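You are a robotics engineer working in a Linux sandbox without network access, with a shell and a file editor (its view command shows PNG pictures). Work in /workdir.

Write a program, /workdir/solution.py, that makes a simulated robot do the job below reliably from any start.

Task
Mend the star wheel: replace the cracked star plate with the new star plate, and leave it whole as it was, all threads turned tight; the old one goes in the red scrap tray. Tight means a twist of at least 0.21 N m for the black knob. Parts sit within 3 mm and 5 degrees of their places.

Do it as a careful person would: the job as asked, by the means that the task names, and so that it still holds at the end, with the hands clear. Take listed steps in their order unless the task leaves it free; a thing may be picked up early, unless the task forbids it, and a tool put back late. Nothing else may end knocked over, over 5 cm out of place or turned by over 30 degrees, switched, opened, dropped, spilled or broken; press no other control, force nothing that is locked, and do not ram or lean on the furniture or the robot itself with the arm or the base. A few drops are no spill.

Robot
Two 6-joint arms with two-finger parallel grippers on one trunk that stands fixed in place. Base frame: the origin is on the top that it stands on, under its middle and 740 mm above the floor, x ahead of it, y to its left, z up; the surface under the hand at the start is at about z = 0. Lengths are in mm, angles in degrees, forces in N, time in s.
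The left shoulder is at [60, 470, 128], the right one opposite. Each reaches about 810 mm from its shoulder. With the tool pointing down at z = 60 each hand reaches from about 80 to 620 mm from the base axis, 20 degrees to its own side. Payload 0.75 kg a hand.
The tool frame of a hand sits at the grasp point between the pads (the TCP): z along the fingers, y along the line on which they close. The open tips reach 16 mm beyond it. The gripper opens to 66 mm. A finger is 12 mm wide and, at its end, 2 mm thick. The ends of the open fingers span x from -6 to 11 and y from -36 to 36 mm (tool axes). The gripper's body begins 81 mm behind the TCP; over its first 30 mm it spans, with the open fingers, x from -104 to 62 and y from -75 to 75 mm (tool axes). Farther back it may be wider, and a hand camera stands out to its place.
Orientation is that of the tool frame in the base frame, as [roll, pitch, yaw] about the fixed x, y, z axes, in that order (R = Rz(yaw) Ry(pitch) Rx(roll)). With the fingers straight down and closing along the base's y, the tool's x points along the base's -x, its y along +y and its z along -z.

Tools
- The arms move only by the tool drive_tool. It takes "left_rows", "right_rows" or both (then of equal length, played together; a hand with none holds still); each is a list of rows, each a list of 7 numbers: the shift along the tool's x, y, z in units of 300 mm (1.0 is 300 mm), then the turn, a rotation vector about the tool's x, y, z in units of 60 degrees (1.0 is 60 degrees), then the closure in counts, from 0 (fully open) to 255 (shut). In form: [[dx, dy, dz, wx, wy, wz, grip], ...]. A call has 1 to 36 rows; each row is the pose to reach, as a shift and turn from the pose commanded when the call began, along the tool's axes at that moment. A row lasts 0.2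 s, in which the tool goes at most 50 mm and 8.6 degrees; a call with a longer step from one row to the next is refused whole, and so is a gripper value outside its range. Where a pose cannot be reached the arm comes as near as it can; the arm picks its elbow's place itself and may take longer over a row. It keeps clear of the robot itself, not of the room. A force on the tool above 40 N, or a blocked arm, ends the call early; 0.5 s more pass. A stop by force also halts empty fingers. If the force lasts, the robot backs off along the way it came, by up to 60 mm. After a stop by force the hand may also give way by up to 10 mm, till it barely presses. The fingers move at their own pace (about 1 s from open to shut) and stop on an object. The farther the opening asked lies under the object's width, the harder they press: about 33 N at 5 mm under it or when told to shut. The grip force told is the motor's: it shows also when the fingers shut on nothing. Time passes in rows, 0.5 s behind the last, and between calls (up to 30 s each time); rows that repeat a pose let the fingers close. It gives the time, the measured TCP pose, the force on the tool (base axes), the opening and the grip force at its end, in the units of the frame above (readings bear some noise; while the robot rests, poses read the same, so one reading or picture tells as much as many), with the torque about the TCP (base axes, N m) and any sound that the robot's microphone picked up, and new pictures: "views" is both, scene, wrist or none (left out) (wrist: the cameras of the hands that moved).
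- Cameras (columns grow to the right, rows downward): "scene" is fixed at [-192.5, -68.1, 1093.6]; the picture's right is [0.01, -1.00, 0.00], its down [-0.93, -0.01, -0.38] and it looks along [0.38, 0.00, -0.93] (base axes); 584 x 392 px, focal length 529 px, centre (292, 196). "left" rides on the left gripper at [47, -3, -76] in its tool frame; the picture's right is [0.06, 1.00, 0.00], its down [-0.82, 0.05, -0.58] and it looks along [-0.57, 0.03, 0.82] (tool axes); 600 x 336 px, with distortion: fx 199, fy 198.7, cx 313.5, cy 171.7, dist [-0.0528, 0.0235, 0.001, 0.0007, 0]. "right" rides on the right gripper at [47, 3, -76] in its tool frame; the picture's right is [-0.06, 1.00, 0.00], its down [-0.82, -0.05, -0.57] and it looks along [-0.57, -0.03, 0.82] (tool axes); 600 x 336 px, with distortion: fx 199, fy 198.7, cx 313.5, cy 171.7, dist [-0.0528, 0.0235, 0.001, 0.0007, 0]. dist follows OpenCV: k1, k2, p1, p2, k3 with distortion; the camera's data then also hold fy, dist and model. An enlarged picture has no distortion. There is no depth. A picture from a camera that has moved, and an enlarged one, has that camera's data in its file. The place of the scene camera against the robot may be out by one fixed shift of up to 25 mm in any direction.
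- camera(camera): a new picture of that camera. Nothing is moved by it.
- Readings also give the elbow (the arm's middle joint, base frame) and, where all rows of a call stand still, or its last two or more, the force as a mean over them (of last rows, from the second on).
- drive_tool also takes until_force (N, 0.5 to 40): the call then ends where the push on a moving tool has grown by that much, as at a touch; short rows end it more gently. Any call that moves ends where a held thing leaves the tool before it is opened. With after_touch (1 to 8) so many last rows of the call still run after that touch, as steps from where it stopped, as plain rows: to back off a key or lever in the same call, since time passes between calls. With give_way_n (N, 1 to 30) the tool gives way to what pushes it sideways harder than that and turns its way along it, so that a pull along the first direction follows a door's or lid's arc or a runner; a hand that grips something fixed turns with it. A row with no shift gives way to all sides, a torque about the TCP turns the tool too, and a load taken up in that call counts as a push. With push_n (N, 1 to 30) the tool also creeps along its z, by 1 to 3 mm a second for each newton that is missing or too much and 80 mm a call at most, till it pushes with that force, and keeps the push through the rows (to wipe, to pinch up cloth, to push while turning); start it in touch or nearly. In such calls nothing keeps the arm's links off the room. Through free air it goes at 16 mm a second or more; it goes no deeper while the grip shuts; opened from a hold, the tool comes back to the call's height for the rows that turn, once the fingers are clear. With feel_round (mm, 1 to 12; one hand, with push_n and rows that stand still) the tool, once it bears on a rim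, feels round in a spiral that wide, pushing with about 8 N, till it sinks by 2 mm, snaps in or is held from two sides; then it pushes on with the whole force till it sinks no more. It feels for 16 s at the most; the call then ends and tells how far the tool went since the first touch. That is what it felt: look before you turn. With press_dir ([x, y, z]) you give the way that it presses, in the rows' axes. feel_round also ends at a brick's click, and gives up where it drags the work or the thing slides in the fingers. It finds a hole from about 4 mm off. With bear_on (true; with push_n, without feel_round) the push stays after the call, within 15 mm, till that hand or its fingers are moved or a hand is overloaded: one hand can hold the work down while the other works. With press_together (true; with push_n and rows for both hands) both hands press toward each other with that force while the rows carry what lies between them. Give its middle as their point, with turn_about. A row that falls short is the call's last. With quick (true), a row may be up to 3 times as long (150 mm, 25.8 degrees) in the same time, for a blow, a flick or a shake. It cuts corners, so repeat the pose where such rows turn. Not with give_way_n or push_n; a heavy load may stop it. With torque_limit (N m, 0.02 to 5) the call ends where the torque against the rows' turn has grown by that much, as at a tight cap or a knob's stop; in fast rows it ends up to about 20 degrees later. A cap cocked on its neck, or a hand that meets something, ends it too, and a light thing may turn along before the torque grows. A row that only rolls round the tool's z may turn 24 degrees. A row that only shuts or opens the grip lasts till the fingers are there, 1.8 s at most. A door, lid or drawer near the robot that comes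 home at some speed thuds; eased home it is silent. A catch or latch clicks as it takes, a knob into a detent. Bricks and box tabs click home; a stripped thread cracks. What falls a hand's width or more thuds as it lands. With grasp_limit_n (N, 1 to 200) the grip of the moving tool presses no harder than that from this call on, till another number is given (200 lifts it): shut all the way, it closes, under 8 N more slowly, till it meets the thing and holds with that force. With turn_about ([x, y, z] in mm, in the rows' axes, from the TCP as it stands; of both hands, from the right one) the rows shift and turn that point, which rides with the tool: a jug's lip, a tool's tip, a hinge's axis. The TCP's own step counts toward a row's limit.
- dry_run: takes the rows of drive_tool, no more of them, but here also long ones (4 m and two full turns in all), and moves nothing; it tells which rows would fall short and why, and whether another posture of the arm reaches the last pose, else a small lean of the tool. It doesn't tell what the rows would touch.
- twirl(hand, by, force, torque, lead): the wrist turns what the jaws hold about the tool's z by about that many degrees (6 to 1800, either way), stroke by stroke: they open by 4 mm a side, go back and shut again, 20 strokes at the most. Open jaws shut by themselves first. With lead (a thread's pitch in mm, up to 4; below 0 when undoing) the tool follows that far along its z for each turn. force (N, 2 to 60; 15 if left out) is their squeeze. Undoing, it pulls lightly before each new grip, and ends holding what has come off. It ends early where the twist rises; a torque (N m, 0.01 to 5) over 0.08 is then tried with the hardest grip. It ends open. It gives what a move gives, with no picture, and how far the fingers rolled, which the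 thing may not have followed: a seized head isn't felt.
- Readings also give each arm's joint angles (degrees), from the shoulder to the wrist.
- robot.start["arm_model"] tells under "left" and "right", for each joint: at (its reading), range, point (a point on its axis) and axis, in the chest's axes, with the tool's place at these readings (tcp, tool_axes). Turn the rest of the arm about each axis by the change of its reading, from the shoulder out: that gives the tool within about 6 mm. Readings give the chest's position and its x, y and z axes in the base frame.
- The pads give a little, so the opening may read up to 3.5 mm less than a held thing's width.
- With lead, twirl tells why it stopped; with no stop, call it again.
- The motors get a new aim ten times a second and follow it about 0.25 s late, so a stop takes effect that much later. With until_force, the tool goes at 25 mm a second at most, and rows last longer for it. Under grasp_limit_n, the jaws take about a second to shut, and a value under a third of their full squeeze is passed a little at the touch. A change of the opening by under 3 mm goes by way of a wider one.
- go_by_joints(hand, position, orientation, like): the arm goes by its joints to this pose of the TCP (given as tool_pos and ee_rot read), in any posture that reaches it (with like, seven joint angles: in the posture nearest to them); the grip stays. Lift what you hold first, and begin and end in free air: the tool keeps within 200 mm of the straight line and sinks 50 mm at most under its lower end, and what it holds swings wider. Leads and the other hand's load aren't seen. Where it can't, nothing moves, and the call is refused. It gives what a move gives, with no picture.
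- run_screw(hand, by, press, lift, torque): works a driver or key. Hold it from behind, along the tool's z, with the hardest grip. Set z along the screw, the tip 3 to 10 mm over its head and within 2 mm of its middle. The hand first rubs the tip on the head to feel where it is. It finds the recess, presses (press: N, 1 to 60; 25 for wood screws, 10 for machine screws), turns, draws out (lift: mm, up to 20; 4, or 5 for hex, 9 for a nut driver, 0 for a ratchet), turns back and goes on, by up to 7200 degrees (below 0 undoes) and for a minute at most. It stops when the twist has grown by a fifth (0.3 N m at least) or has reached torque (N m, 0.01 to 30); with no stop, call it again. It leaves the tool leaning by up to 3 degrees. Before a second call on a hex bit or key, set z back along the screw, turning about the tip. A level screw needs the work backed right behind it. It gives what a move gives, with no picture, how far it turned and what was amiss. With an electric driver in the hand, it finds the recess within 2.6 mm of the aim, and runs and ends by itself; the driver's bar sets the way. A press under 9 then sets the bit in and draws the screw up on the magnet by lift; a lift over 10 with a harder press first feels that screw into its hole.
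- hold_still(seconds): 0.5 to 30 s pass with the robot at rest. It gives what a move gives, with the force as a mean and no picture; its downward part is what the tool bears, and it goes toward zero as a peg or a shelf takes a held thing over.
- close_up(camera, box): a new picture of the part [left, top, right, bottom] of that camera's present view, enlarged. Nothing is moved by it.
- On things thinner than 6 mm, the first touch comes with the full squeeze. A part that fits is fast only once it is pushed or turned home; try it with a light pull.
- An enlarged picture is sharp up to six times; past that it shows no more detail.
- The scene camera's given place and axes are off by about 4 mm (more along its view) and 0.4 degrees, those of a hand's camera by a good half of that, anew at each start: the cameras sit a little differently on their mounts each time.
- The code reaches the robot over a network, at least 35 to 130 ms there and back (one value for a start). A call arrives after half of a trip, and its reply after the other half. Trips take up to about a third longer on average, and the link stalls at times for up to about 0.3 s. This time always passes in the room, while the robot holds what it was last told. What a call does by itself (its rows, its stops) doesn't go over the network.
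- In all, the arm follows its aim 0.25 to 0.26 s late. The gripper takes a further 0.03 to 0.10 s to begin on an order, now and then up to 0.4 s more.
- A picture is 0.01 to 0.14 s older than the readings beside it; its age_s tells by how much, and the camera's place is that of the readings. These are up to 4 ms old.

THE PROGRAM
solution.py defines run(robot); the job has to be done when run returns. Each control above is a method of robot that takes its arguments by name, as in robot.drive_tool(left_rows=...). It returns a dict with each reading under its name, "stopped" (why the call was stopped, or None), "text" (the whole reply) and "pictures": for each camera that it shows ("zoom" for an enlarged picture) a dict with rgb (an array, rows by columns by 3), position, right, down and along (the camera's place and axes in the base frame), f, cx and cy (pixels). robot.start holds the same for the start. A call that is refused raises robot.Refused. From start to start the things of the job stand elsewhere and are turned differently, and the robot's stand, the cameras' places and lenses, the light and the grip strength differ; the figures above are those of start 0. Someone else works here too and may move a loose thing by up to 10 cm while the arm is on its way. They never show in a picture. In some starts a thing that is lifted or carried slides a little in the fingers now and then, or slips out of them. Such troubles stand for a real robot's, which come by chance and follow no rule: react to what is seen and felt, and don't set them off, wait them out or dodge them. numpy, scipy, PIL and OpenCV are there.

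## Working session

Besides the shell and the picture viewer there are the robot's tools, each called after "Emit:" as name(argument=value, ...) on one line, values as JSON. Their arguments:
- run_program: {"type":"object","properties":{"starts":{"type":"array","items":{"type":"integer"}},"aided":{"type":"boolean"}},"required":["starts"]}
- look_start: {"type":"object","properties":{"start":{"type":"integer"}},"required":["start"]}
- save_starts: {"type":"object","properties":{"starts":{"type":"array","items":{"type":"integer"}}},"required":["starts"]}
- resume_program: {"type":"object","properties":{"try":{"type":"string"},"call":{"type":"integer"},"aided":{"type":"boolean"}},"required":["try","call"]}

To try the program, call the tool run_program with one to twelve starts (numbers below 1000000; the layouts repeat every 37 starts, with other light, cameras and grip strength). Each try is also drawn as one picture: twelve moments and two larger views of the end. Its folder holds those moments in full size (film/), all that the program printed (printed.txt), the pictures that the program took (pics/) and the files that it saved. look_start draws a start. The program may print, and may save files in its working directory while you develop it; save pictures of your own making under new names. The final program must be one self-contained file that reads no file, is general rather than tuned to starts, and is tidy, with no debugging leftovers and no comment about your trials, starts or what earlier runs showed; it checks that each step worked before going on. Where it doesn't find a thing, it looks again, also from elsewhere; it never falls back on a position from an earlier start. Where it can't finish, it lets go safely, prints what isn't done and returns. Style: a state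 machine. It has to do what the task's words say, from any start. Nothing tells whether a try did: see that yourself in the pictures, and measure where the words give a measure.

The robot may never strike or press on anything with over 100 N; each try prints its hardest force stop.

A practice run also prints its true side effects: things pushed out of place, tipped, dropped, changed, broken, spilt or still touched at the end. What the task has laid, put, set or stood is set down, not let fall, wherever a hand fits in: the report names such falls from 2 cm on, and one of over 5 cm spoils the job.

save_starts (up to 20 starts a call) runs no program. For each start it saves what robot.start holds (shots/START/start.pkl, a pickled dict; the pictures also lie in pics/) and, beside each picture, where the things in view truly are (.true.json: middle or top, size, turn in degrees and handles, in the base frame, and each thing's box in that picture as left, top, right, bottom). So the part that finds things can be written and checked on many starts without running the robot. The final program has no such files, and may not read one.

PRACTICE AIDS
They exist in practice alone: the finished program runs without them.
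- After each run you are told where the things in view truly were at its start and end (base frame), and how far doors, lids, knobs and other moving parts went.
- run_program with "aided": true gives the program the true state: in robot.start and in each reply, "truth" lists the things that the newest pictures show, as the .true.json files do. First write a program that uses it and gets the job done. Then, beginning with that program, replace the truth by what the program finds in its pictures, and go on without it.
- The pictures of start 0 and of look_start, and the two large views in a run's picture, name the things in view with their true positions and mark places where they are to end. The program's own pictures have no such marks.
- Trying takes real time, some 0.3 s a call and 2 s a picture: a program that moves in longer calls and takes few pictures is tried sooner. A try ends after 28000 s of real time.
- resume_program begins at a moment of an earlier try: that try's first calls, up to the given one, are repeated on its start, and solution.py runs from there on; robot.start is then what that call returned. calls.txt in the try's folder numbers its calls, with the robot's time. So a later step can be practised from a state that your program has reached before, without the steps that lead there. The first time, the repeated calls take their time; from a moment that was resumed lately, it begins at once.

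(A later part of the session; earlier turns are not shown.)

```bash
cd /workdir && cat src/1_geom.py src/2_view.py src/3_shapes.py
```

```text
"""Mend the star wheel: take it apart, scrap the cracked plate, and build it up again on the new one.

The class Job at the end is the state machine. Each of its states is a method that returns the next.
"""

import contextlib
import copy
import functools
from dataclasses import dataclass
from typing import Callable

import cv2
import numpy as np
from scipy import ndimage, optimize
from scipy.spatial.transform import Rotation

# ---------------------------------------------------------------------------
# Poses: 4 x 4 matrices, mm and degrees
# ---------------------------------------------------------------------------


def pose(position=(0, 0, 0), turn=(0, 0, 0)):
    """The pose with this position and this rotation vector."""
    T = np.eye(4)
    T[:3, :3] = Rotation.from_rotvec(turn, degrees=True).as_matrix()
    T[:3, 3] = position
    return T


def upright(xy, z, yaw=0.0):
    return pose((xy[0], xy[1], z), (0, 0, yaw))


def hand_down(xy, z, yaw):
    """A tool pose with the fingers down and the camera looking toward yaw."""
    return upright(xy, z, yaw) @ pose(turn=(0, 180, 0))


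def inverse(T):
    return np.linalg.inv(T)


def apply(T, points):
    return np.asarray(points, float) @ T[:3, :3].T + T[:3, 3]


def nudged(T, step):
    """T shifted by step[:3] and turned about its own origin by step[3:], in base axes."""
    moved = pose(T[:3, 3] + step[:3], step[3:])
    moved[:3, :3] = moved[:3, :3] @ T[:3, :3]
    return moved


def gap(start, end):
    """The step with which nudged() leads from start to end."""
    turn = Rotation.from_matrix(end[:3, :3] @ start[:3, :3].T).as_rotvec(degrees=True)
    return np.r_[end[:3, 3] - start[:3, 3], turn]


def raised(T, by):
    return pose((0, 0, by)) @ T


def at_height(T, z):
    return raised(T, z - T[2, 3])


def turned(T, yaw):
    return T @ pose(turn=(0, 0, yaw))


def wrap(angle, period=360.0):
    return (angle + period / 2) % period - period / 2


def heading(vector):
    return float(np.degrees(np.arctan2(vector[1], vector[0])))


def toward(yaw):
    return np.array([np.cos(np.radians(yaw)), np.sin(np.radians(yaw))])


def lean(T):
    """The angle between a pose's z axis and the vertical."""
    return float(np.degrees(np.arccos(min(1.0, abs(T[2, 2])))))


def norm(vector):
    return float(np.linalg.norm(vector))


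# ---------------------------------------------------------------------------
# Pictures, and fitting the edges of known shapes to them
# ---------------------------------------------------------------------------


def camera_pose(picture):
    axes = np.array([picture["right"], picture["down"], picture["along"]]).T
    return pose(picture["position"], Rotation.from_matrix(axes).as_rotvec(degrees=True))


def sample(image, pixels):
    """The image's values at an (n, m, 2) array of pixels."""
    pixels = np.clip(pixels, -1e4, 1e4).astype(np.float32)
    return cv2.remap(image, pixels[..., 0], pixels[..., 1], cv2.INTER_LINEAR, borderMode=cv2.BORDER_REPLICATE)


def edge_field(image, blur, floor):
    """Cosine and sine of twice the edges' direction, fading where the contrast is under floor."""
    smooth = cv2.GaussianBlur(image, (0, 0), blur)
    dx = cv2.Sobel(smooth, cv2.CV_32F, 1, 0, scale=1 / 8)
    dy = cv2.Sobel(smooth, cv2.CV_32F, 0, 1, scale=1 / 8)
    xx, xy, yy = (dx * dx).mean(2), (dx * dy).mean(2), (dy * dy).mean(2)
    return np.dstack([xx - yy, 2 * xy]) / (xx + yy + floor ** 2)[..., None]


def doubled(normals):
    """What edge_field gives at clear edges with these normals."""
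    return np.c_[normals[:, 0] ** 2 - normals[:, 1] ** 2, 2 * normals[:, 0] * normals[:, 1]]


class View:
    """A picture with its lens and the pose of its camera."""

    def __init__(self, picture, camera=None):
        self.rgb = np.asarray(picture["rgb"], np.float32)
        self.camera = camera_pose(picture) if camera is None else camera
        self.focal = np.array([picture["f"], picture.get("fy") or picture["f"]], float)
        self.centre = np.array([picture["cx"], picture["cy"]], float) - 0.5
        self.dist = np.zeros(5) if picture.get("dist") is None else np.array(picture["dist"], float)
        self.hidden = np.zeros(self.rgb.shape[:2], np.uint8)

    @functools.lru_cache(maxsize=4)
    def field(self, blur):
        return edge_field(self.rgb, blur, 1.5)

    def hide(self, polygon):
        """Leave out the part of the picture that this polygon in space covers."""
        cv2.fillPoly(self.hidden, [np.clip(self.project(polygon), -2e4, 2e4).astype(np.int32)], 1)

    def project(self, points):
        local = apply(inverse(self.camera), points)
        depth = np.maximum(local[..., 2], 1.0)
        x, y = local[..., 0] / depth, local[..., 1] / depth
        k1, k2, p1, p2, k3 = self.dist
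        rr = x * x + y * y
        gain = 1 + rr * (k1 + rr * (k2 + rr * k3))
        bent = [x * gain + 2 * p1 * x * y + p2 * (rr + 2 * x * x), y * gain + p1 * (rr + 2 * y * y) + 2 * p2 * x * y]
        return np.stack(bent, -1) * self.focal + self.centre

    def on_level(self, pixels, z):
        """Where the rays through these pixels meet the level z."""
        flat = (np.reshape(pixels, (-1, 1, 2)) - self.centre) / self.focal
        flat = cv2.undistortPoints(flat, np.eye(3), self.dist).reshape(-1, 2)
        rays = np.c_[flat, np.ones(len(flat))] @ self.camera[:3, :3].T
        return self.camera[:3, 3] + rays * ((z - self.camera[2, 3]) / np.minimum(rays[:, 2:], -1e-3))

    def shows(self, pixels, margin=2):
        height, width = self.rgb.shape[:2]
        inside = np.clip(pixels, margin, np.array([width, height]) - 1 - margin)
        column, row = np.moveaxis(np.round(inside).astype(int), -1, 0)
        return np.all(inside == pixels, axis=-1) & (self.hidden[row, column] == 0)

    def edges(self, shape, T):
        """A shape's edge points at pose T: in space, in the picture, and their normals there."""
        points, tangents = shape(apply(inverse(T), self.camera[:3, 3]))
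        pixels = self.project(apply(T, points))
        along = self.project(apply(T, points + 0.05 * tangents)) - pixels
        along /= np.linalg.norm(along, axis=1)[:, None] + 1e-12
        keep = self.shows(pixels)
        return apply(T, points)[keep], pixels[keep], np.c_[-along[:, 1], along[:, 0]][keep]

    def nearest_edges(self, pixels, normals, reach):
        """How far along each normal the likeliest edge lies, and its contrast."""
        steps = np.arange(-reach - 2, reach + 2.01, 0.5)
        profile = sample(self.rgb, pixels[:, None] + normals[:, None] * steps[:, None])
        slope = 2 * ndimage.gaussian_filter1d(profile, 1.4, axis=1, order=1, mode="nearest")
        slope = np.sqrt((slope ** 2).mean(2))
        before, here, after = slope[:, :-2], slope[:, 1:-1], slope[:, 2:]
        merit = (here >= before) & (here > after)
        merit = merit * here / (here + 6) * np.exp(-0.5 * (steps[1:-1] / (0.7 * reach)) ** 2)
        best = np.arange(len(pixels)), merit.argmax(1)
        bend = np.minimum(before[best] - 2 * here[best] + after[best], -1e-6)
        shift = np.clip(0.25 * (before[best] - after[best]) / bend, -0.25, 0.25)
        return steps[1:-1][best[1]] + shift, here[best] * (merit[best] > 0)


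def fit(views, shape, guess, spread, reaches=(5, 3, 2, 1.5, 1.5), start=None):
    """The pose near guess at which shape lies on the views' edges, and the share of it that does.

    spread tells how far guess may be out, for each part of a step as in nudged().
    """
    T, share = guess if start is None else start, 0.0
    stiffness = np.diag(1 / np.array(spread, float) ** 2)
    for reach in reaches:
        slopes, misses, contrasts = [], [], []
        for view in views:
            points, pixels, normals = view.edges(shape, T)
            if not len(points):
                continue
            moves = [np.broadcast_to(axis, points.shape) for axis in np.eye(3)]
            moves += [np.radians(np.cross(axis, points - T[:3, 3])) for axis in np.eye(3)]
            slopes.append(((view.project(points + 0.01 * np.array(moves)) - pixels) * normals).sum(2).T / 0.01)
            miss, contrast = view.nearest_edges(pixels, normals, reach)
            misses.append(miss)
            contrasts.append(contrast)
        if sum(map(len, misses)) < 12:
            return T, 0.0
        slopes, misses, contrasts = np.vstack(slopes), np.concatenate(misses), np.concatenate(contrasts)
        step, off = np.zeros(6), gap(guess, T)
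        for scale in reach * np.array([1, 0.6, 0.4, 0.3, 0.25, 0.25]):
            weights = contrasts ** 2 / (contrasts ** 2 + 4) / (1 + ((misses - slopes @ step) / scale) ** 2) ** 2
            weighted = slopes.T * weights
            step = np.linalg.solve(weighted @ slopes + stiffness, weighted @ misses - stiffness @ off)
        T = nudged(T, step)
        share = float(np.mean((np.abs(misses - slopes @ step) < 0.6 * reach) & (contrasts > 1.2)))
    return T, share


def slide(view, shape, guess, span, step, yaws=(0,), blur=1.2):
    """The best match of shape among level shifts of guess by up to span and the given turns."""
    field = view.field(blur)
    line = np.arange(-span, span + 0.01, step)
    shifts = np.stack(np.meshgrid(line, line, [0.0]), -1).reshape(-1, 3)
    best = guess, -1.0
    for yaw in yaws:
        T = turned(guess, yaw)
        points, _, normals = view.edges(shape, T)
        if len(points) < 12:
            continue
        pixels = view.project(points + shifts[:, None])
        scores = ((sample(field, pixels) * doubled(normals)).sum(2) * view.shows(pixels)).mean(1)
        if scores.max() > best[1]:
            best = pose(shifts[scores.argmax()]) @ T, float(scores.max())
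    return best


def best_of(matches):
    """Of pairs of a pose and its score, the best."""
    return max(matches, key=lambda match: match[1])


def ranked(matches):
    """Of such pairs, the poses from the best to the worst."""
    return [match[0] for match in sorted(matches, key=lambda match: -match[1])]


def seek(view, shape, guess, span, spread):
    """Fit shape from guess, and from its best match within span of guess. Gives the better fit."""
    if norm(guess[:3, 3] - view.camera[:3, 3]) / view.focal[0] < 0.3:
        step, blur, reaches = 0.5, 2.0, (8, 5, 3, 2.5, 2.5)
    else:
        step, blur, reaches = 1.0, 1.2, (5, 3, 2, 1.5, 1.5)
    starts = guess, slide(view, shape, guess, span, step, blur=blur)[0]
    return best_of(fit([view], shape, guess, spread, reaches, start) for start in starts)


# ---------------------------------------------------------------------------
# The parts' shapes. Each has its origin in the middle of its underside, and
# gives the edge points and their tangents as seen from an eye in its own frame.
# ---------------------------------------------------------------------------

PLATE_RADIUS, PLATE_THICK = 80.0, 10.0
POCKET_CIRCLE, POCKET_RADIUS = 74.0, 18.5
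BORE_RADIUS, HOLE_RADIUS = 12.75, 4.75
STUD_TOP = 110.4
STUDS = [36.0 * toward(angle) for angle in (0, 120, 240)]
POCKETS = [POCKET_CIRCLE * toward(angle) for angle in range(30, 360, 60)]


def arc(centre, radius, count, first=0.0, last=360.0):
    """Points on a circle's arc, and their directions from its centre."""
    normals = toward(first + (last - first) * (np.arange(count) + 0.5) / count).T
    return np.asarray(centre) + radius * normals, normals


def at_level(points, normals, z):
    flat = np.zeros(len(points))
    return np.c_[points, flat + z], np.c_[-normals[:, 1], normals[:, 0], flat]


def joined(pieces):
    return np.vstack([piece[0] for piece in pieces]), np.vstack([piece[1] for piece in pieces])


def plate_outline():
    """The rim and the bore of a star plate, with normals that point out of the material."""
    R, C, r = PLATE_RADIUS, POCKET_CIRCLE, POCKET_RADIUS
    tooth = 30 - np.degrees(np.arccos((R * R + C * C - r * r) / (2 * R * C)))
    pocket = np.degrees(np.arccos((r * r + C * C - R * R) / (2 * r * C)))
    teeth = joined([arc((0, 0), R, 16, angle - tooth, angle + tooth) for angle in range(0, 360, 60)])
    hollows = [arc(at, r, 22, heading(-at) - pocket, heading(-at) + pocket) for at in POCKETS]
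    points, normals = joined(hollows + [arc((0, 0), BORE_RADIUS, 30)])
    return joined([teeth, (points, -normals)])


OUTLINE = plate_outline()
HOLES = joined([(points, -normals) for points, normals in (arc(at, HOLE_RADIUS, 16) for at in STUDS)])


def in_plate(points):
    radius = np.linalg.norm(points, axis=-1)
    solid = (radius < PLATE_RADIUS) & (radius > BORE_RADIUS)
    for centres, size in ((POCKETS, POCKET_RADIUS), (STUDS, HOLE_RADIUS)):
        for centre in centres:
            solid &= np.linalg.norm(points - centre, axis=-1) > size
    return solid


def plate_shape(holes=True, faces=True):
    """A star plate; faces: with the edges between its top and the sides in view."""
    points, normals = joined([OUTLINE, HOLES]) if holes else OUTLINE

    def shape(eye):
        sight = (eye[:2] - points) * PLATE_THICK / max(eye[2], 2 * PLATE_THICK)
        side = (sight * normals).sum(1)
        low = (side > 0) & ~in_plate(points + sight) & ~in_plate(points + sight / 2)
        top = (side <= 0) | (faces & (side > 2))
        return joined([at_level(points[top], normals[top], PLATE_THICK), at_level(points[low], normals[low], 0)])

    return shape


def segment(start, end, count):
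    start, end = np.array(start, float), np.array(end, float)
    shares = (np.arange(count)[:, None] + 1) / (count + 1)
    return start + (end - start) * shares, np.tile((end - start) / norm(end - start), (count, 1))


def finger_shape(width):
    """The outline of the fingers' ends, in the tool's frame."""
    pieces = []
    for side in (-1, 1):
        y = side * width / 2
        pieces += [segment((-1.4, y, 16), (8.5, y, 16), 14),
                   segment((-1.4, y, 16), (-12.1, y + side * 2.97, -14), 24),
                   segment((8.5, y + side * 1.76, 16), (14.6, y + side * 14.8, -14), 24)]
    return lambda eye: joined(pieces)


def finger_cover(width):
    """Two polygons in the tool's frame that cover the fingers as the hand's camera sees them."""
    corners = np.array([(9.5, -0.7, 17), (-2.4, -0.7, 17), (-29.5, 6.8, -60), (-29.5, 95, -60),
                        (22.5, 95, -24), (22.5, 24, -24), (17, 16, -17), (9.5, 2, 17)])
    return [(corners + (0, width / 2, 0)) * (1, side, 1) for side in (-1, 1)]


def circle(radius, z, count=40, centre=(0, 0)):
    return at_level(*arc(centre, radius, count), z)


def flanks(radius, low, high, eye, count=8):
    """The two straight sides of a cylinder's outline."""
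    if norm(eye[:2]) < 1.5 * radius:
        return []
    spread = np.degrees(np.arccos(radius / norm(eye[:2])))
    feet = [radius * toward(heading(eye) + side * spread) for side in (-1, 1)]
    return [segment((*foot, low), (*foot, high), count) for foot in feet]


def in_sight(pieces, eye, cylinders):
    """What the cylinders, each given as radius, bottom and top, leave to be seen of these edges."""
    points, tangents = joined(pieces)
    rays = points + (eye - points) / norm(eye) * np.array([1, 2, 4, 7, 11, 16, 22])[:, None, None]
    out, z = np.linalg.norm(rays[..., :2], axis=2), rays[..., 2]
    hidden = np.any([(out < radius - 0.2) & (z > low + 0.2) & (z < high - 0.2) for radius, low, high in cylinders], (0, 1))
    return points[~hidden], tangents[~hidden]


def ends_in_sight(eye, height):
    """The height of the end of a round part that is turned to the eye, if one is."""
    slant = 0.25 * norm(eye[:2])
    return [height] if eye[2] > height + slant else [0] if eye[2] < -slant else []


def spacer_shape(eye):
    pieces = [circle(10, 32), circle(10, 0)] + flanks(10, 0, 32, eye, 8 if norm(eye[:2]) < abs(eye[2]) else 18)
    bores = [circle(4.75, np.clip(z, 1, 31), 24) for z in ends_in_sight(eye, 32)]
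    return joined([in_sight(pieces, eye, [(10, 0, 32)])] + bores)


def ring_shape(eye):
    """The brass ring in a knob's top."""
    return joined([circle(6.3, 22), circle(4.7, 22)])


def knob_shape(eye):
    """A knob. Its lobed head passes for a cylinder only from the side."""
    pieces = [circle(9, 0)] + flanks(9, 0, 7.3, eye, 10)
    if norm(eye[:2]) > 2 * abs(eye[2] - 11):
        pieces += [circle(13, 22, 24)] + flanks(14, 10, 21, eye, 4)
    rings = [ring_shape(eye) if z else joined([circle(6, 0), circle(5.2, 0, 20)]) for z in ends_in_sight(eye, 22)]
    return joined([in_sight(pieces, eye, [(9, 0, 10), (14, 10, 21.5)])] + rings)


def holes_shape(eye):
    return at_level(*HOLES, PLATE_THICK)


def hub_shape(eye):
    corners = [np.array(corner) for corner in ((1, 1), (-1, 1), (-1, -1), (1, -1))]
    pieces = [circle(5, 13, 16, 53 * corner) for corner in corners]
    for start, end in zip(corners, corners[1:] + corners[:1]):
        z = 0 if eye[:2] @ (start + end) / 2 > 65 else 8.5
        pieces.append(segment((*65 * start, z), (*65 * end, z), 24))
    points, tangents = joined(pieces)
    crossing = points + (eye - points) * (45 - points[:, 2:]) / (eye[2] - points[:, 2:])
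    free = np.linalg.norm(crossing[:, :2], axis=1) > 52
    rim, normals = arc((0, 0), 48, 80)
    return joined([(points[free], tangents[free]), circle(9.3, 60, 24),
                   at_level(rim, normals, np.where(normals @ eye[:2] > 48, 40.5, 49.5))])
```

```bash
cd /workdir && cat src/4_table.py src/5_arm.py
```

```text
# ---------------------------------------------------------------------------
# The table, seen as a plan
# ---------------------------------------------------------------------------

CELL = 2.0
PLAN = np.stack(np.meshgrid(np.arange(-100, 660, CELL), np.arange(-760, 760, CELL)), -1)
TRAY_HALF, TRAY_RIM, TRAY_FLOOR = 105.0, 28.0, 4.0


def is_blue(rgb):
    return (rgb[..., 2] > 1.9 * rgb[..., 0]) & (rgb[..., 2] > 1.15 * rgb[..., 1]) & (rgb[..., 2] > 60)


def is_red(rgb):
    return (rgb[..., 0] > 1.5 * rgb[..., 1]) & (rgb[..., 0] > 1.35 * rgb[..., 2]) & (rgb[..., 0] > 50)


def distance_from(xy):
    return np.linalg.norm(PLAN - np.asarray(xy)[:2], axis=-1)


def room_in(mask):
    """How far each cell lies from the nearest one outside mask."""
    return CELL * ndimage.distance_transform_edt(mask)


def peak(scores):
    return PLAN.reshape(-1, 2)[scores.argmax()], float(scores.max())


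def unwarp(view, points):
    """The colours that the view gives to a grid of points, and which of them it shows from above."""
    pixels, rays = view.project(points), points - view.camera[:3, 3]
    steep = np.hypot(rays[..., 0], rays[..., 1]) < -1.5 * rays[..., 2]
    return sample(view.rgb, pixels), ndimage.binary_erosion(view.shows(pixels) & steep, iterations=3)


def plan(view, z):
    return unwarp(view, np.dstack([PLAN, np.full(PLAN.shape[:2], z)]))


def correlate(layer, stamp):
    return cv2.filter2D(layer.astype(np.float32), -1, stamp.astype(np.float32), borderType=cv2.BORDER_CONSTANT)


@functools.cache
def plate_stamp(yaw):
    """The edge field of a plate that is turned by yaw, as a plan."""
    half = int(PLATE_RADIUS / CELL) + 1
    points, normals = (part @ upright((0, 0), 0, yaw)[:2, :2].T for part in OUTLINE)
    stamp = np.zeros((2 * half + 1, 2 * half + 1, 2))
    np.add.at(stamp, tuple(np.round(points / CELL).astype(int).T[::-1] + half), doubled(normals) / len(points))
    return stamp


def match_plate(view, around, span, coarse=1):
    """The best match of a star plate in the plane of the pose around, and within span of it."""
    line = np.arange(-span - PLATE_RADIUS, span + PLATE_RADIUS, CELL)
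    cells = np.stack(np.meshgrid(line, line, [PLATE_THICK]), -1)[:, :, 0]
    image, seen = unwarp(view, apply(around, cells))
    field = edge_field(image, coarse, 1 / coarse) * seen[..., None]
    within, matches = np.abs(cells).max(2) <= span, []
    for yaw in range(0, 60, 3 * coarse):
        scores = within * sum(correlate(field[..., k], plate_stamp(yaw)[..., k]) for k in (0, 1))
        matches.append((around @ upright(cells.reshape(-1, 3)[scores.argmax()], 0, yaw), float(scores.max())))
    return best_of(matches)


def match_blobs(view, z):
    """For each cell, how fully edges close round it at the distance of a small part's outline."""
    image, seen = plan(view, z)
    field, sides = edge_field(image, 0.8, 1.5) * seen[..., None], []
    for way in map(toward, range(0, 360, 45)):
        facing = cv2.GaussianBlur(np.maximum(field @ doubled(way[None])[0], 0), (0, 0), 1.0)
        inner, outer = (np.round(12 + radius / CELL * way).astype(int).tolist() for radius in (7, 20))
        sides.append(cv2.dilate(facing, cv2.line(np.zeros((25, 25), np.uint8), inner, outer, 1), borderValue=0))
    return np.sort(sides, axis=0)[:3].mean(0)


def fit_blue_plate(view, xy, z):
    """The pose of the blue plate near xy in a view whose own pose may be well out. Gives what fit gives."""
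    stencil = copy.copy(view)
    stencil.rgb = np.dstack([is_blue(view.rgb) * np.float32(100)] * 3)
    shape, spread, fits = plate_shape(holes=False, faces=False), (20, 20, 20, 6, 6, 10), []
    for level in z + np.arange(-24, 25, 8):
        T, _ = match_plate(stencil, upright(xy, level), 100)
        T, _ = fit([stencil], shape, T, spread, (10, 10, 8, 6, 4, 3, 2))
        fits.append(fit([view], shape, T, spread, (2, 1.5, 1.5)))
    return best_of(fits)


def knobs_aligned(view, plate):
    """The plate's pose, turned by one tooth if that puts its holes under the black knobs."""
    tops = np.array([circle(10, PLATE_THICK + 22, 20, stud)[0] for stud in STUDS])
    return min((plate, turned(plate, 60)), key=lambda T: is_blue(sample(view.rgb, view.project(apply(T, tops)))).mean())


def holes_are_odd(view, plate):
    """Whether the plate's holes lie one tooth on from where its pose has them."""
    even, odd = (slide(view, holes_shape, turned(plate, yaw), 1, 0.5)[1] for yaw in (0, 60))
    return odd > even


def match_tray(views):
    """The pose of the square that fits the red in the views best, and the share of it that is seen red."""
    evidence = np.zeros(PLAN.shape[:2])
    for view in views:
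        image, seen = plan(view, TRAY_RIM)
        evidence += seen * np.where(is_red(image), 1, -1)
    line = np.arange(-150, 151, CELL)
    cells, matches = np.stack(np.meshgrid(line, line), -1), []
    for yaw in range(-45, 45, 3):
        stamp = np.abs(cells @ upright((0, 0), 0, yaw)[:2, :2]).max(2) <= TRAY_HALF
        xy, score = peak(correlate(np.sign(evidence), stamp / stamp.sum()))
        matches.append((upright(xy, TRAY_FLOOR, yaw), score))
    return best_of(matches)


def plain_cells(view):
    """The cells in which the view shows nothing but table, and all that it shows."""
    image, shown = plan(view, 0)
    if not shown.any():
        return shown, shown
    shade = cv2.GaussianBlur(image, (0, 0), 1.0) / (np.median(image[shown], axis=0) + 1)
    slope = np.hypot(*np.gradient(shade, CELL, axis=(0, 1))).max(2)
    return shown & (slope < 0.009) & (shade.min(2) > 0.6), shown


class Table:
    """The part of the table that is bare before any part is laid on it."""

    def __init__(self, views, low_things):
        plain = np.any([room_in(plain_cells(view)[0]) > 8 for view in views], axis=0)
        patches, _ = ndimage.label(room_in(plain) >= 25)
        self.bare = room_in((patches == 0) | (np.bincount(patches.ravel())[patches] < 150)) < 30
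        low = np.any([self.bare] + [distance_from(xy) < radius for xy, radius in low_things], axis=0)
        self.elbow_room = np.float32(room_in(low) - room_in(~low))  # the distance from all that may be tall

    def room_at(self, points):
        return sample(self.elbow_room, (points[None, :, :2] - PLAN[0, 0]) / CELL)[0]

    def detour(self, poses, shoulder):
        """A pose by way of which the hand keeps farther from tall things than on these."""
        start, end = poses[0][:3, 3], poses[-1][:3, 3]

        def cost(via):
            way = np.vstack([np.linspace(start, via[:3, 3], 15), np.linspace(via[:3, 3], end, 15)])
            cramped = np.maximum(140 - self.room_at(way), 0) + 3 * np.maximum(160 - np.hypot(*(way[:, :2] - shoulder).T), 0)
            return np.linalg.norm(np.diff(way, axis=0), axis=1) @ (1 + (cramped[1:] / 40) ** 2)

        return min((pose((-back, 0, 0)) @ T for T in poses for back in range(0, 121, 30)), key=cost)


# ---------------------------------------------------------------------------
# Arms
# ---------------------------------------------------------------------------


class Setback(Exception):
    """A step did not work out."""


class Chain:
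    """The kinematics of one arm's six moving joints."""

    MOVING = [0, 1, 3, 4, 5, 6]

    def __init__(self, model, chest):
        self.rest = np.array(model["at"])[self.MOVING]
        self.limits = np.array(model["range"])[self.MOVING]
        self.points = np.array(model["point"])[self.MOVING] + chest
        axes = np.array(model["axis"])[self.MOVING]
        self.axes = axes / np.linalg.norm(axes, axis=1)[:, None]
        turn = Rotation.from_matrix(np.array(model["tool_axes"]).T).as_rotvec(degrees=True)
        self.tool = pose(np.array(model["tcp"]) + chest, turn)

    def forward(self, joints):
        """The tool's pose, and its step (as in nudged) for a degree of each joint."""
        T, axes, points = np.eye(4), [], []
        for axis, point, angle in zip(self.axes, self.points, joints - self.rest):
            axes.append(T[:3, :3] @ axis)
            points.append(apply(T, point))
            T = T @ pose(point, axis * angle) @ pose(-point)
        T, axes = T @ self.tool, np.array(axes)
        return T, np.vstack([np.radians(np.cross(axes, T[:3, 3] - np.array(points))).T, axes.T])

    def solve(self, target, joints):
        """The joint angles near the given ones that reach target, or None."""
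        joints = np.array(joints, float)
        for _ in range(25):
            T, jacobian = self.forward(joints)
            step = np.linalg.lstsq(jacobian, gap(T, target), rcond=None)[0]
            joints += step / max(1.0, np.abs(step).max() / 25)
            if np.abs(step).max() < 0.01:
                return joints
        return None


class Arm:
    """One arm. Its poses are true ones: the readings, put right by what its camera saw."""

    PLAY = np.array([0.22, 0.7, 0.45, 0.17, 0.17, 0.22])  # how far friction lets each joint trail
    TRAVEL = 165.0  # at this height the hand and its load pass over the wheel

    def __init__(self, robot, side):
        self.robot, self.side = robot, side
        self.chain = Chain(robot.start["arm_model"][side], np.array(robot.start["chest position"]))
        self.shoulder = self.chain.points[1, :2]
        self.lens = robot.start["pictures"][side]
        self.table = None
        self.closure = 0
        self.lead = np.zeros(6)  # how far each joint's aim lies ahead of it
        self.offsets = np.zeros(6)  # true joint angles less the readings
        self.joints = None
        self.note(robot.start)
        self.mount = inverse(self.read) @ camera_pose(self.lens)

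    # -- readings

    def note(self, reply, aimed=None):
        self.read = pose(reply[self.side + "_tool_pos"])
        self.read[:3, :3] = Rotation.from_euler("xyz", reply[self.side + "_ee_rot"], degrees=True).as_matrix()
        rounded = np.array(reply[self.side + "_joint angles"])[Chain.MOVING]
        joints = self.chain.solve(self.read, rounded)
        if joints is None or np.abs(joints - rounded).max() > 1:
            joints = rounded
        self.lead = np.zeros(6) if aimed is None else self.lead + aimed - (joints - self.joints)
        self.joints = joints
        self.width = reply[self.side + "_width"]
        self.push = reply[self.side + "_wrist_force"][2]
        self.torque = reply[self.side + "_wrist_torque"][2]

    @property
    def tool(self):
        return self.chain.forward(self.joints + self.offsets)[0]

    @property
    def holding(self):
        return self.closure == 255 and self.width > 5

    def correct(self, tool):
        """Take tool as the true pose at the present readings."""
        joints = self.chain.solve(tool, self.joints + self.offsets)
        if joints is not None:
            self.offsets = joints - self.joints

    def outward(self, xy):
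        return heading(np.asarray(xy)[:2] - self.shoulder)

    def twist(self, T):
        """How far the hand is rolled from looking away from its shoulder."""
        return wrap(heading(-T[:3, 0]) - self.outward(T[:2, 3]))

    @staticmethod
    def reach(z):
        """How far from the shoulder the hand can point down at the height z."""
        return np.sqrt(590 ** 2 - (z + 72) ** 2)

    def within_reach(self, xy, z, yaw):
        """The pose of the hand, pointing down, that comes nearest to xy."""
        out = np.clip(norm(xy[:2] - self.shoulder), 160, self.reach(z))
        return hand_down(self.shoulder + out * toward(self.outward(xy)), z, yaw)

    def vantage(self, xy, z, short=30.0, twist=0.0):
        """A pose from which the camera looks at xy."""
        yaw = self.outward(xy) + twist
        return self.within_reach(xy[:2] - short * toward(yaw), z, yaw)

    def leeway(self, T):
        """By how many degrees pose T keeps the joints off their limits, a folded elbow and a straight wrist."""
        sense = self.chain.axes[0, 2]  # the two arms count their turns in opposite ways
        joints = self.chain.solve(T, [sense * self.outward(T[:2, 3]), 10, 100, 0, 70, -sense * self.twist(T)])
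        if joints is None:
            return -100.0
        low, high = self.chain.limits.T
        return float(min(2 * (164 - joints[2]), joints[4] - 15, *(joints - low), *(high - joints)))

    def slack(self, T):
        """How far the arm is from full stretch at pose T."""
        return 600 - norm(apply(T, (0, 0, -200)) - self.chain.points[1])

    # -- the camera

    def look(self, at=None, across=None):
        """A picture; with at and across, an enlarged one of so many millimetres around that point."""
        view = View(self.lens, self.tool @ self.mount)
        if across is None:
            picture = self.robot.camera(camera=self.side)["pictures"][self.side]
        else:
            whole = np.array(view.rgb.shape[1::-1])
            half = whole * np.clip(across * view.focal[1] / norm(at - view.camera[:3, 3]) / whole[1], 0.2, 0.9) / 2
            middle = np.clip(view.project(at), half, whole - half)
            box = [int(value) for value in (*(middle - half), *(middle + half))]
            picture = self.robot.close_up(camera=self.side, box=box)["pictures"]["zoom"]
        view = View(picture, view.camera)
        for cover in finger_cover(self.width):
            view.hide(apply(self.tool, cover))
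        return view

    def calibrate(self):
        """Find the camera's true place on the hand from how it sees the open fingers."""
        view, shape = self.look(self.tool[:3, 3], 75), finger_shape(self.width)
        view.camera, view.hidden[:] = self.mount, 0
        start, _ = slide(view, shape, np.eye(4), 10, 0.5, blur=2.5)
        fingers, share = fit([view], shape, np.eye(4), (4, 4, 4, 0.1, 0.1, 0.25), (10, 7, 5, 3, 2, 1.5, 1.5), start)
        if share > 0.8:
            self.mount = inverse(fingers) @ self.mount
        return share > 0.8

    # -- motion

    def in_play(self, lead):
        """The part of a lead that friction accounts for. In free air the rest is only the arm's sag."""
        return np.clip(lead, -self.PLAY, self.PLAY)

    def drive(self, rows, aimed, **options):
        rows = [[*map(float, row[:3] / 300), *map(float, row[3:] / 60), self.closure] for row in rows]
        try:
            reply = self.robot.drive_tool(**{self.side + "_rows": rows}, **options)
        except self.robot.Refused as refusal:
            raise Setback(str(refusal)) from refusal
        stopped = reply["stopped"] or ("the hand fell short" if "out of reach" in reply["text"] else None)
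        self.note(reply, None if stopped else aimed)
        return stopped

    def play(self, steps, **options):
        """Move the joints' aim through these steps, each counted from the present aim."""
        aim = self.joints + self.lead
        start = inverse(self.chain.forward(aim)[0])
        rows = [gap(np.eye(4), start @ self.chain.forward(aim + step)[0]) for step in steps]
        stopped = self.drive(rows, steps[-1], **options)
        if stopped:
            raise Setback(stopped)

    def follow(self, poses, **options):
        """Go through the poses, each joint's aim leading by its play."""
        joints, aims, lead = self.joints + self.offsets, [], self.in_play(self.lead)
        for T in poses:
            after = self.chain.solve(T, joints)
            if after is None or np.any(after < self.chain.limits[:, 0]) or np.any(after > self.chain.limits[:, 1]):
                raise Setback(f"the {self.side} hand cannot reach {np.round(T[:3, 3])}")
            lead = self.in_play(lead + 4 * (after - joints))
            joints = after
            aims.append(joints + lead)
        start = self.joints + self.offsets + self.lead
        for first in range(0, len(aims), 36):
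            batch = aims[first:first + 36]
            self.play([aim - start for aim in batch], **options)
            start = batch[-1]
        self.lead = self.in_play(self.lead)

    def path(self, start, end, stride):
        """Poses along a straight line, rolling the way that the wrist's range allows."""
        roll = self.twist(end) - self.twist(start) + wrap(self.outward(end[:2, 3]) - self.outward(start[:2, 3]))
        step = gap(nudged(start, np.r_[0, 0, 0, 0, 0, roll]), end)
        count = int(np.ceil(max(1, norm(step[:3]) / stride, (abs(roll) + norm(step[3:])) / 6)))
        shares = np.arange(1, count + 1) / count
        return [nudged(nudged(start, np.r_[0, 0, 0, 0, 0, roll * s]), step * s) for s in shares]

    def move(self, target, stride=12.0, via=(), **options):
        poses = [self.tool]
        for T in via:
            poses += self.path(poses[-1], T, 30)
        self.follow(poses[1:] + self.path(poses[-1], target, stride), **options)

    def travel(self, target):
        """Go to target by way of a height that is clear of the work, and around tall things."""
        over = []
        if norm(gap(self.tool, target)[:2]) > 8 or abs(self.twist(target) - self.twist(self.tool)) > 10:
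            over = [self.within_reach(T[:2, 3], max(T[2, 3], self.TRAVEL), heading(-T[:3, 0]))
                    for T in (self.tool, target)]
            if self.table and norm(gap(*over)[:2]) > 150:
                over.insert(1, self.table.detour(self.path(*over, 30), self.shoulder))
        self.move(target, via=over)

    def park(self):
        self.travel(hand_down(self.shoulder + (220, 0), 250, 0))

    def settle(self, target, within=0.5, height=2.0, point=(0, 0, 0)):
        """Work off what friction leaves between the free hand and target, judged at a point of the tool."""
        for _ in range(10):
            T, jacobian = self.chain.forward(self.joints + self.offsets)
            jacobian[:3] += np.radians(np.cross(jacobian[3:].T, T[:3, :3] @ point)).T
            miss = gap(T @ pose(point), target @ pose(point))
            if abs(miss[2]) > height or norm(miss[3:5]) > 0.6 + within or norm(miss[:2]) > 2.5 + within:
                step = np.linalg.solve(jacobian, miss)
            elif norm(miss[:2]) > within or abs(miss[5]) > within:
                step = np.r_[0, 0, 0, 0.8 * np.linalg.solve(jacobian[[0, 1, 5], 3:], miss[[0, 1, 5]])]
            else:
                return
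            lead = self.in_play(6 * step)
            change = np.where(np.abs(step) > 0.06, step + lead - self.lead, -0.3 * self.lead)
            self.play(np.linspace(0, change, 3 + int(np.abs(change).max() / 3))[1:])
            self.lead = self.in_play(self.lead)
            within, height = within + 0.04, height + 0.05

    def rise(self, by):
        """The joints' step that lifts the hand by so much."""
        return np.linalg.solve(self.chain.forward(self.joints + self.offsets)[1], [0, 0, by, 0, 0, 0])

    def relax(self):
        """Stop pressing or pulling: aim at where the hand is."""
        with contextlib.suppress(Setback):  # a stop has the same effect
            self.play([-self.lead / 2, -self.lead])

    def touch_down(self, target, above=6.0):
        """Come down in short steps from just above target till the load bears on something."""
        self.move(raised(target, above), stride=4, until_force=15)
        free, aimed = self.push, self.tool[2, 3]
        while aimed > target[2, 3] - 12:
            self.play([self.rise(-1.7)])
            aimed -= 1.7
            if self.push > free + 5 or self.tool[2, 3] > aimed + 4:
                return
        raise Setback("nothing bears the part")

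    def comes_free(self):
        """Pull lightly, and tell whether what the hand holds comes along."""
        start = self.tool[2, 3]
        for _ in range(5):
            self.play([self.rise(3)])
            if self.tool[2, 3] > start + 2:
                return True
            if self.push < -15:
                break
        self.relax()
        return False

    def roll(self, by, step=22.0, sink=0.0, **options):
        """Roll the hand clockwise as seen from above. Tells whether the torque stopped it."""
        count = int(np.ceil(abs(by) / step))
        whole = np.array([0, 0, sink, 0, 0, by])
        jacobian, axes = self.chain.forward(self.joints)[1], self.read[:3, :3]
        aimed = self.rise(-sink) + np.r_[0, 0, 0, 0, 0, by * np.sign(jacobian[3:, 5] @ axes[:, 2])]
        stopped = self.drive([whole * k / count for k in range(1, count + 1)], aimed, **options)
        if stopped and "torque" not in stopped:
            raise Setback(stopped)
        return bool(stopped)

    def jaws(self, width):
        closure = int(np.clip(round(255 * (1 - width / 66)), 0, 255))
        if closure != self.closure:
            self.closure = closure
            self.play([np.zeros(6)])
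```

```bash
cd /workdir && cat src/6_parts.py src/7_scene.py
```

```text
# ---------------------------------------------------------------------------
# The parts, and how to find one that is not where it was
# ---------------------------------------------------------------------------

LOWER_SEAT, SPACER_SEAT, UPPER_SEAT, KNOB_SEAT = 50.0, 60.0, 92.0, 102.0
THREAD_START = 109.0  # a loose knob's underside rests at this height
STAND_TOP = 24.0
FINGER_END = np.array([3.5, 0, 11.5])  # the point of the tool at which the fingers' ends pinch


@dataclass(frozen=True, eq=False)
class Kind:
    shape: Callable
    radius: float
    height: float
    rests: dict  # the height of its middle for each tilt at which it can rest
    hold: np.ndarray  # the hand's usual pose on the part
    pinch: np.ndarray  # where the fingers' ends take it in a slanted hold
    holds_every: int  # after so many degrees about the part's axis it can be held the same way
    fits_every: int  # and after so many it fits its seat again
    opening: float
    widths: tuple  # what the gripper reads when it holds the part
    across: float | None  # how much of it an enlarged picture is to show
    spread: tuple  # how far it may be from where it is thought to lie
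    spread_held: tuple  # the same in the hand

    def slanted(self, tip):
        """A hold with the hand tipped from the part's axis by so many degrees."""
        return self.pinch @ pose(turn=(0, tip, 0)) @ pose(-FINGER_END)

    def endwise(self):
        """A hold by both ends, for a part that has rolled against something."""
        return pose((0, 0, self.height / 2), np.full(3, 120 / np.sqrt(3))) @ pose(-FINGER_END)

    def resting(self, place, yaw, tilt):
        """The part's pose when it rests on the point place."""
        middle = upright(place, place[2] + self.rests[abs(tilt)], yaw)
        return middle @ pose(turn=(0, tilt, 0)) @ pose((0, 0, -self.height / 2))

    def middle(self, T):
        return apply(T, (0, 0, self.height / 2))


PLATE = Kind(shape=plate_shape(), radius=PLATE_RADIUS, height=PLATE_THICK, rests={0: 5},
             hold=hand_down((61, 0), 18.5, 180), pinch=hand_down((64, 0), 8.5, 180),
             holds_every=60, fits_every=120, opening=52, widths=(35, 42),
             across=None, spread=(9, 9, 4, 1, 1, 5), spread_held=(3, 3, 3, 3, 3, 3))
SPACER = Kind(shape=spacer_shape, radius=10, height=32, rests={0: 16, 90: 10},
              hold=hand_down((3, 0), 22, 0), pinch=hand_down((0, 0), 19, 0),
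              holds_every=30, fits_every=30, opening=42, widths=(15, 33),
              across=60, spread=(5, 5, 2, 0.5, 0.5, 5), spread_held=(3, 1, 3, 1, 3, 1))
KNOB = Kind(shape=knob_shape, radius=14, height=22, rests={0: 11, 60: 13, 90: 14, 180: 11},
            hold=hand_down((0, 0), 21, 0), pinch=hand_down((0, 0), 15.5, 0),
            holds_every=30, fits_every=30, opening=42, widths=(19, 31),
            across=45, spread=(3, 3, 2, 0.5, 0.5, 5), spread_held=(2, 1, 2, 1, 2, 1))


@dataclass(eq=False)
class Part:
    name: str
    kind: Kind
    pose: np.ndarray  # where it last was
    seat: np.ndarray  # its place on the wheel
    spot: np.ndarray | None = None  # the point on which it is laid aside
    grip: np.ndarray | None = None  # its pose in the hand
    failed: tuple = ()  # the poses in which the hand has not got hold of it

    @property
    def middle(self):
        return self.kind.middle(self.pose)

    @property
    def standing(self):
        return self.pose[2, 2] > 0 and lean(self.pose) < 10

    @property
    def on_studs(self):
        return self.standing and norm(gap(self.seat, self.pose)[:2]) < 8 and self.pose[2, 3] < STUD_TOP + 8

    @property
    def seated(self):
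        return self.on_studs and self.pose[2, 3] < self.seat[2, 3] + 4


def find_plate(view, xy, blue, others, top):
    """The pose of a plate near xy that is none of the others, however it leans and up to the height top."""
    for other in others:
        for pixel in view.edges(PLATE.shape, other)[1]:
            cv2.circle(view.hidden, np.round(pixel).astype(int).tolist(), 1, 1, -1)
    face = circle(50, PLATE_THICK)[0]
    for tilt in (0, 16, 27, 37, 46, 54, 62):
        rise = PLATE_RADIUS * np.sin(np.radians(tilt))
        planes = [upright(xy, z, yaw) @ pose(turn=(0, tilt, 0))
                  for yaw in np.linspace(0, 360, max(1, tilt // 3), endpoint=False)
                  for z in np.arange(0, top + 2 * rise, 12 + rise / 4)]
        for T in ranked(match_plate(view, plane, 90, coarse=2) for plane in planes)[:6]:
            T, share = fit([view], PLATE.shape, T, (20, 20, 20, 10, 10, 10), (8, 8, 6, 5, 4, 3, 2, 1.5, 1.5))
            pixels = view.project(apply(T, face))[None]
            shown = view.shows(pixels)
            if share > 0.62 and shown.mean() > 0.5 and (is_blue(sample(view.rgb, pixels))[shown].mean() > 0.5) == blue:
                return T
    return None


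def identify(view, kind, place):
    """The pose of a small part that rests near the point place, in whichever way."""
    def evidence(T, share):
        return (2 * share - 1) * len(view.edges(kind.shape, T)[0])

    def shade(radius):
        return np.median(sample(view.rgb, view.project(kind.middle(T) + circle(radius, 0)[0])[None])[..., 2])

    fits = []
    for tilt in kind.rests:
        guesses = [kind.resting(place, yaw, tilt) for yaw in range(0, 360, 12 if tilt % 180 else 360)]
        matches = ranked(slide(view, kind.shape, T, 16, 0.8, blur=2.0) for T in guesses)
        fits += [fit([view], kind.shape, T, (8, 8, 8, 3, 3, 10), (8, 6, 4, 3, 2, 2)) for T in matches[:5]]
    T, share = max(fits, key=lambda found: evidence(*found))
    dark = shade(8) < 0.65 * shade(24)
    return T if share > 0.72 and evidence(T, share) > (45 if dark else 60) and dark == (kind is KNOB) else None


# ---------------------------------------------------------------------------
# What is known of the place, and where that leaves room for hands and parts
# ---------------------------------------------------------------------------

FINGER = np.vstack([np.linspace((-1.4, 2, 16), (-28, 9, -60), 16),
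                    np.linspace((8.5, 2, 16), (24, 35, -60), 16)])  # its outer edges, with y counted from the pad
BODY = np.array([(x, side * y, -81) for x, y in ((-104, 25), (-60, 25), (-25, 75), (25, 75), (62, 25), (0, 25))
                 for side in (-1, 1)] + [(0, 0, -150), (0, 0, -240)])
REGRIPS = {90: -54, -90: 36, 180: 180}  # for each tilt, the slanted hold with which to go on from it


class Scene:
    def __init__(self, arms, wheel, tray, new_plate, views):
        def seated(name, kind, z, places):
            seats = [wheel @ upright(xy, z) for xy in places]
            return [Part(name, kind, seat, seat) for seat in seats]

        self.arms, self.wheel, self.tray, self.stand = arms, wheel, tray, new_plate[:2, 3]
        self.cracked, = seated("cracked plate", PLATE, LOWER_SEAT, [(0, 0)])
        self.new = Part("new plate", PLATE, new_plate, self.cracked.seat, spot=new_plate[:3, 3])
        self.blue, = seated("blue plate", PLATE, UPPER_SEAT, [(0, 0)])
        self.upper = seated("spacer", SPACER, SPACER_SEAT, STUDS) + [self.blue] + seated("knob", KNOB, KNOB_SEAT, STUDS)
        self.parts = [self.new, self.cracked] + self.upper
        low_things = [(wheel[:2, 3], 150), (new_plate[:2, 3], 115), (tray[:2, 3], 170)]
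        self.table = Table(views, low_things + [(arm.shoulder, 170) for arm in arms])

    def landmark(self):
        """The shape and pose of the uppermost plate on the wheel, or else of the hub."""
        plates = [part for part in self.parts if part.kind is PLATE and part.seated]
        return (plate_shape(holes=False), plates[-1].seat) if plates else (hub_shape, self.wheel)

    def scrapped(self):
        off = apply(inverse(self.tray), self.cracked.pose[:3, 3])
        return np.abs(off[:2]).max() < TRAY_HALF - PLATE_RADIUS + 10 and off[2] < 8 and lean(self.cracked.pose) < 4

    def things(self, but):
        """All but one part, as upright cylinders: x, y, radius, bottom and top."""
        side = np.arange(-TRAY_HALF, TRAY_HALF, 15)
        rim = [apply(turned(self.tray, yaw), (along, TRAY_HALF - 2, 0)) for along in side for yaw in range(0, 360, 90)]
        things = [(*point[:2], 5, 0, TRAY_RIM) for point in rim]
        things += [(*self.wheel[:2, 3], 72, 0, 9), (*self.wheel[:2, 3], 48, 0, LOWER_SEAT)]
        things += [(*apply(self.wheel, (*stud, 0))[:2], 4, 0, STUD_TOP) for stud in STUDS]
        things += [(*self.stand, 50, 0, STAND_TOP), (0, 0, 45, 0, 400)]
        things += [(*arm.shoulder, radius, 0, top) for arm in self.arms for radius, top in ((97, 60), (70, 400))]
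        things += [(*part.middle[:2], part.kind.radius, *(part.middle[2] + part.kind.height * np.array([-0.5, 0.5])))
                   for part in self.parts if part is not but]
        return np.array(things)

    def leads(self, view, part):
        """Points of the table, or of things on it, on which the view may show a small part, with their scores."""
        view = copy.deepcopy(view)
        leads = [(part.seat[:3, 3], 0.9 * view.shows(view.project(part.seat[:3, 3])))]
        supports = [(top, (x, y), radius) for x, y, radius, _, top in self.things(part) if radius > 45 and top < STUD_TOP]
        for top, centre, radius in sorted(supports, reverse=True) + [(0, (0, 0), np.inf)]:
            scores = match_blobs(view, top + 14) * (distance_from(centre) < radius) * (self.table.elbow_room > -30)
            while (best := peak(scores))[1] > 0.3:
                leads.append((np.r_[best[0], top], best[1]))
                scores[distance_from(best[0]) < 22] = 0
            view.hide(circle(40, top, centre=centre)[0])
        return leads

    def merits(self, arm, part, hands):
        """For each of the hand's poses: 0 if it has ample room there, and the less room the lower."""
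        x, y, radius, bottom, top = self.things(part).T
        finger = FINGER + (0, part.kind.opening / 2, 0)
        fingers = np.vstack([finger, finger * (1, -1, 1)])

        def apart(points):
            """How far the points are from each thing, sideways and in height."""
            beside = np.hypot(points[:, :1] - x, points[:, 1:2] - y) - radius
            return beside, np.maximum(points[:, 2:] - top, bottom - points[:, 2:])

        def merit(hand):
            if hand[2, 2] > -0.4:
                return -1e5
            beside, over = apart(apply(hand, fingers))
            body = apply(hand, BODY)
            limits = [2 * arm.leeway(hand) - 10, arm.slack(hand @ pose((0, 0, -70)))]
            rooms = limits + [3 * beside[over < 1].min(), 2 * min(np.maximum(*apart(body)).min(), *body[:, 2]) - 16,
                              self.table.room_at(body).min() + 10]
            cramped = sum(max(30 - room, 0) + 10 * max(-room, 0) for room in rooms) + 3e3 * (min(limits) < 0)
            failures = sum(norm(gap(failed, hand)) < 25 for failed in part.failed)
            return -cramped - 200 * failures - 0.1 * abs(arm.twist(hand))

        return np.array([merit(hand) for hand in hands])

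    def handiest(self, arm, part, T, hold, every):
        """Of the turns of the part's pose T by multiples of every, the one that suits the hold best, and its merit."""
        turns = [turned(T, yaw) for yaw in range(0, 360, every)]
        return best_of(zip(turns, self.merits(arm, part, [turn @ hold for turn in turns])))

    def placing(self, arm, part, hold, place):
        """The pose in which the part, held so, is best set down on the point place, and its merit."""
        options = []
        for tilt in [0] + [tilt for tilt in REGRIPS if abs(tilt) in part.kind.rests]:
            poses = [part.kind.resting(place, yaw, tilt) for yaw in range(0, 360, 15)]
            merits = self.merits(arm, part, [T @ hold for T in poses]) - 3 * abs(tilt)
            if tilt and merits.max() > -1e5:
                merits += self.merits(arm, part, [T @ part.kind.slanted(REGRIPS[tilt]) for T in poses])
            options += zip(poses, merits)
        return best_of(options)

    def choose_hold(self, arm, part):
        """The part's pose, turned about its axis to suit the hand, and the hand's pose on it."""
        kind, options = part.kind, []
        if part.standing:
            T, merit = self.handiest(arm, part, part.pose, kind.hold, kind.holds_every)
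            if part.on_studs or merit > -150:
                return T, kind.hold
            options.append(((T, kind.hold), merit + 100))
        lying = kind is not PLATE and lean(part.pose) > 30
        ends = [part.pose] + [part.pose @ pose((0, 0, kind.height), (0, 180, 0))] * (lying and kind is SPACER)
        holds = [(kind.slanted(tip), 180 if lying else kind.holds_every) for tip in range(-162, 181, 18)]
        for hold, every in holds + [(kind.endwise(), 15)] * (lying and lean(part.pose) > 75):
            T, merit = best_of(self.handiest(arm, part, end, hold, every) for end in ends)
            if merit > -1e5:
                options.append(((T, hold), merit + self.placing(arm, part, hold, part.spot)[1]))
        return best_of(options)[0]

    def free_spot(self, part, arms, roomy=False):
        """A bare point of the table that the arms reach, with room for the part and the fingers."""
        free = self.table.bare.copy()
        for other in self.parts:
            for place in (other.middle, other.spot):
                if other is not part and place is not None:
                    free &= distance_from(place) > other.kind.radius
        out, from_wheel = distance_from(arms[0].shoulder), distance_from(self.wheel[:2, 3])
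        behind_wheel = PLAN[..., 0] - self.wheel[0, 3]
        rooms = [3 * (room_in(free) - max(40, part.kind.radius + 12)), out - (280 if roomy else 185), from_wheel - 220,
                 self.table.elbow_room - 60, behind_wheel - 40, 260 - behind_wheel]
        rooms += [10 * (arm.reach(60) - distance_from(arm.shoulder)) for arm in arms]
        merit = sum(10 * np.minimum(room, 0) for room in rooms) + np.minimum(self.table.elbow_room, 130)
        merit += 2 * roomy * np.minimum(room_in(free), 120) - 0.4 * out - 0.2 * from_wheel - 1e5 * ~free
        return np.r_[peak(merit)[0], 0.0]
```

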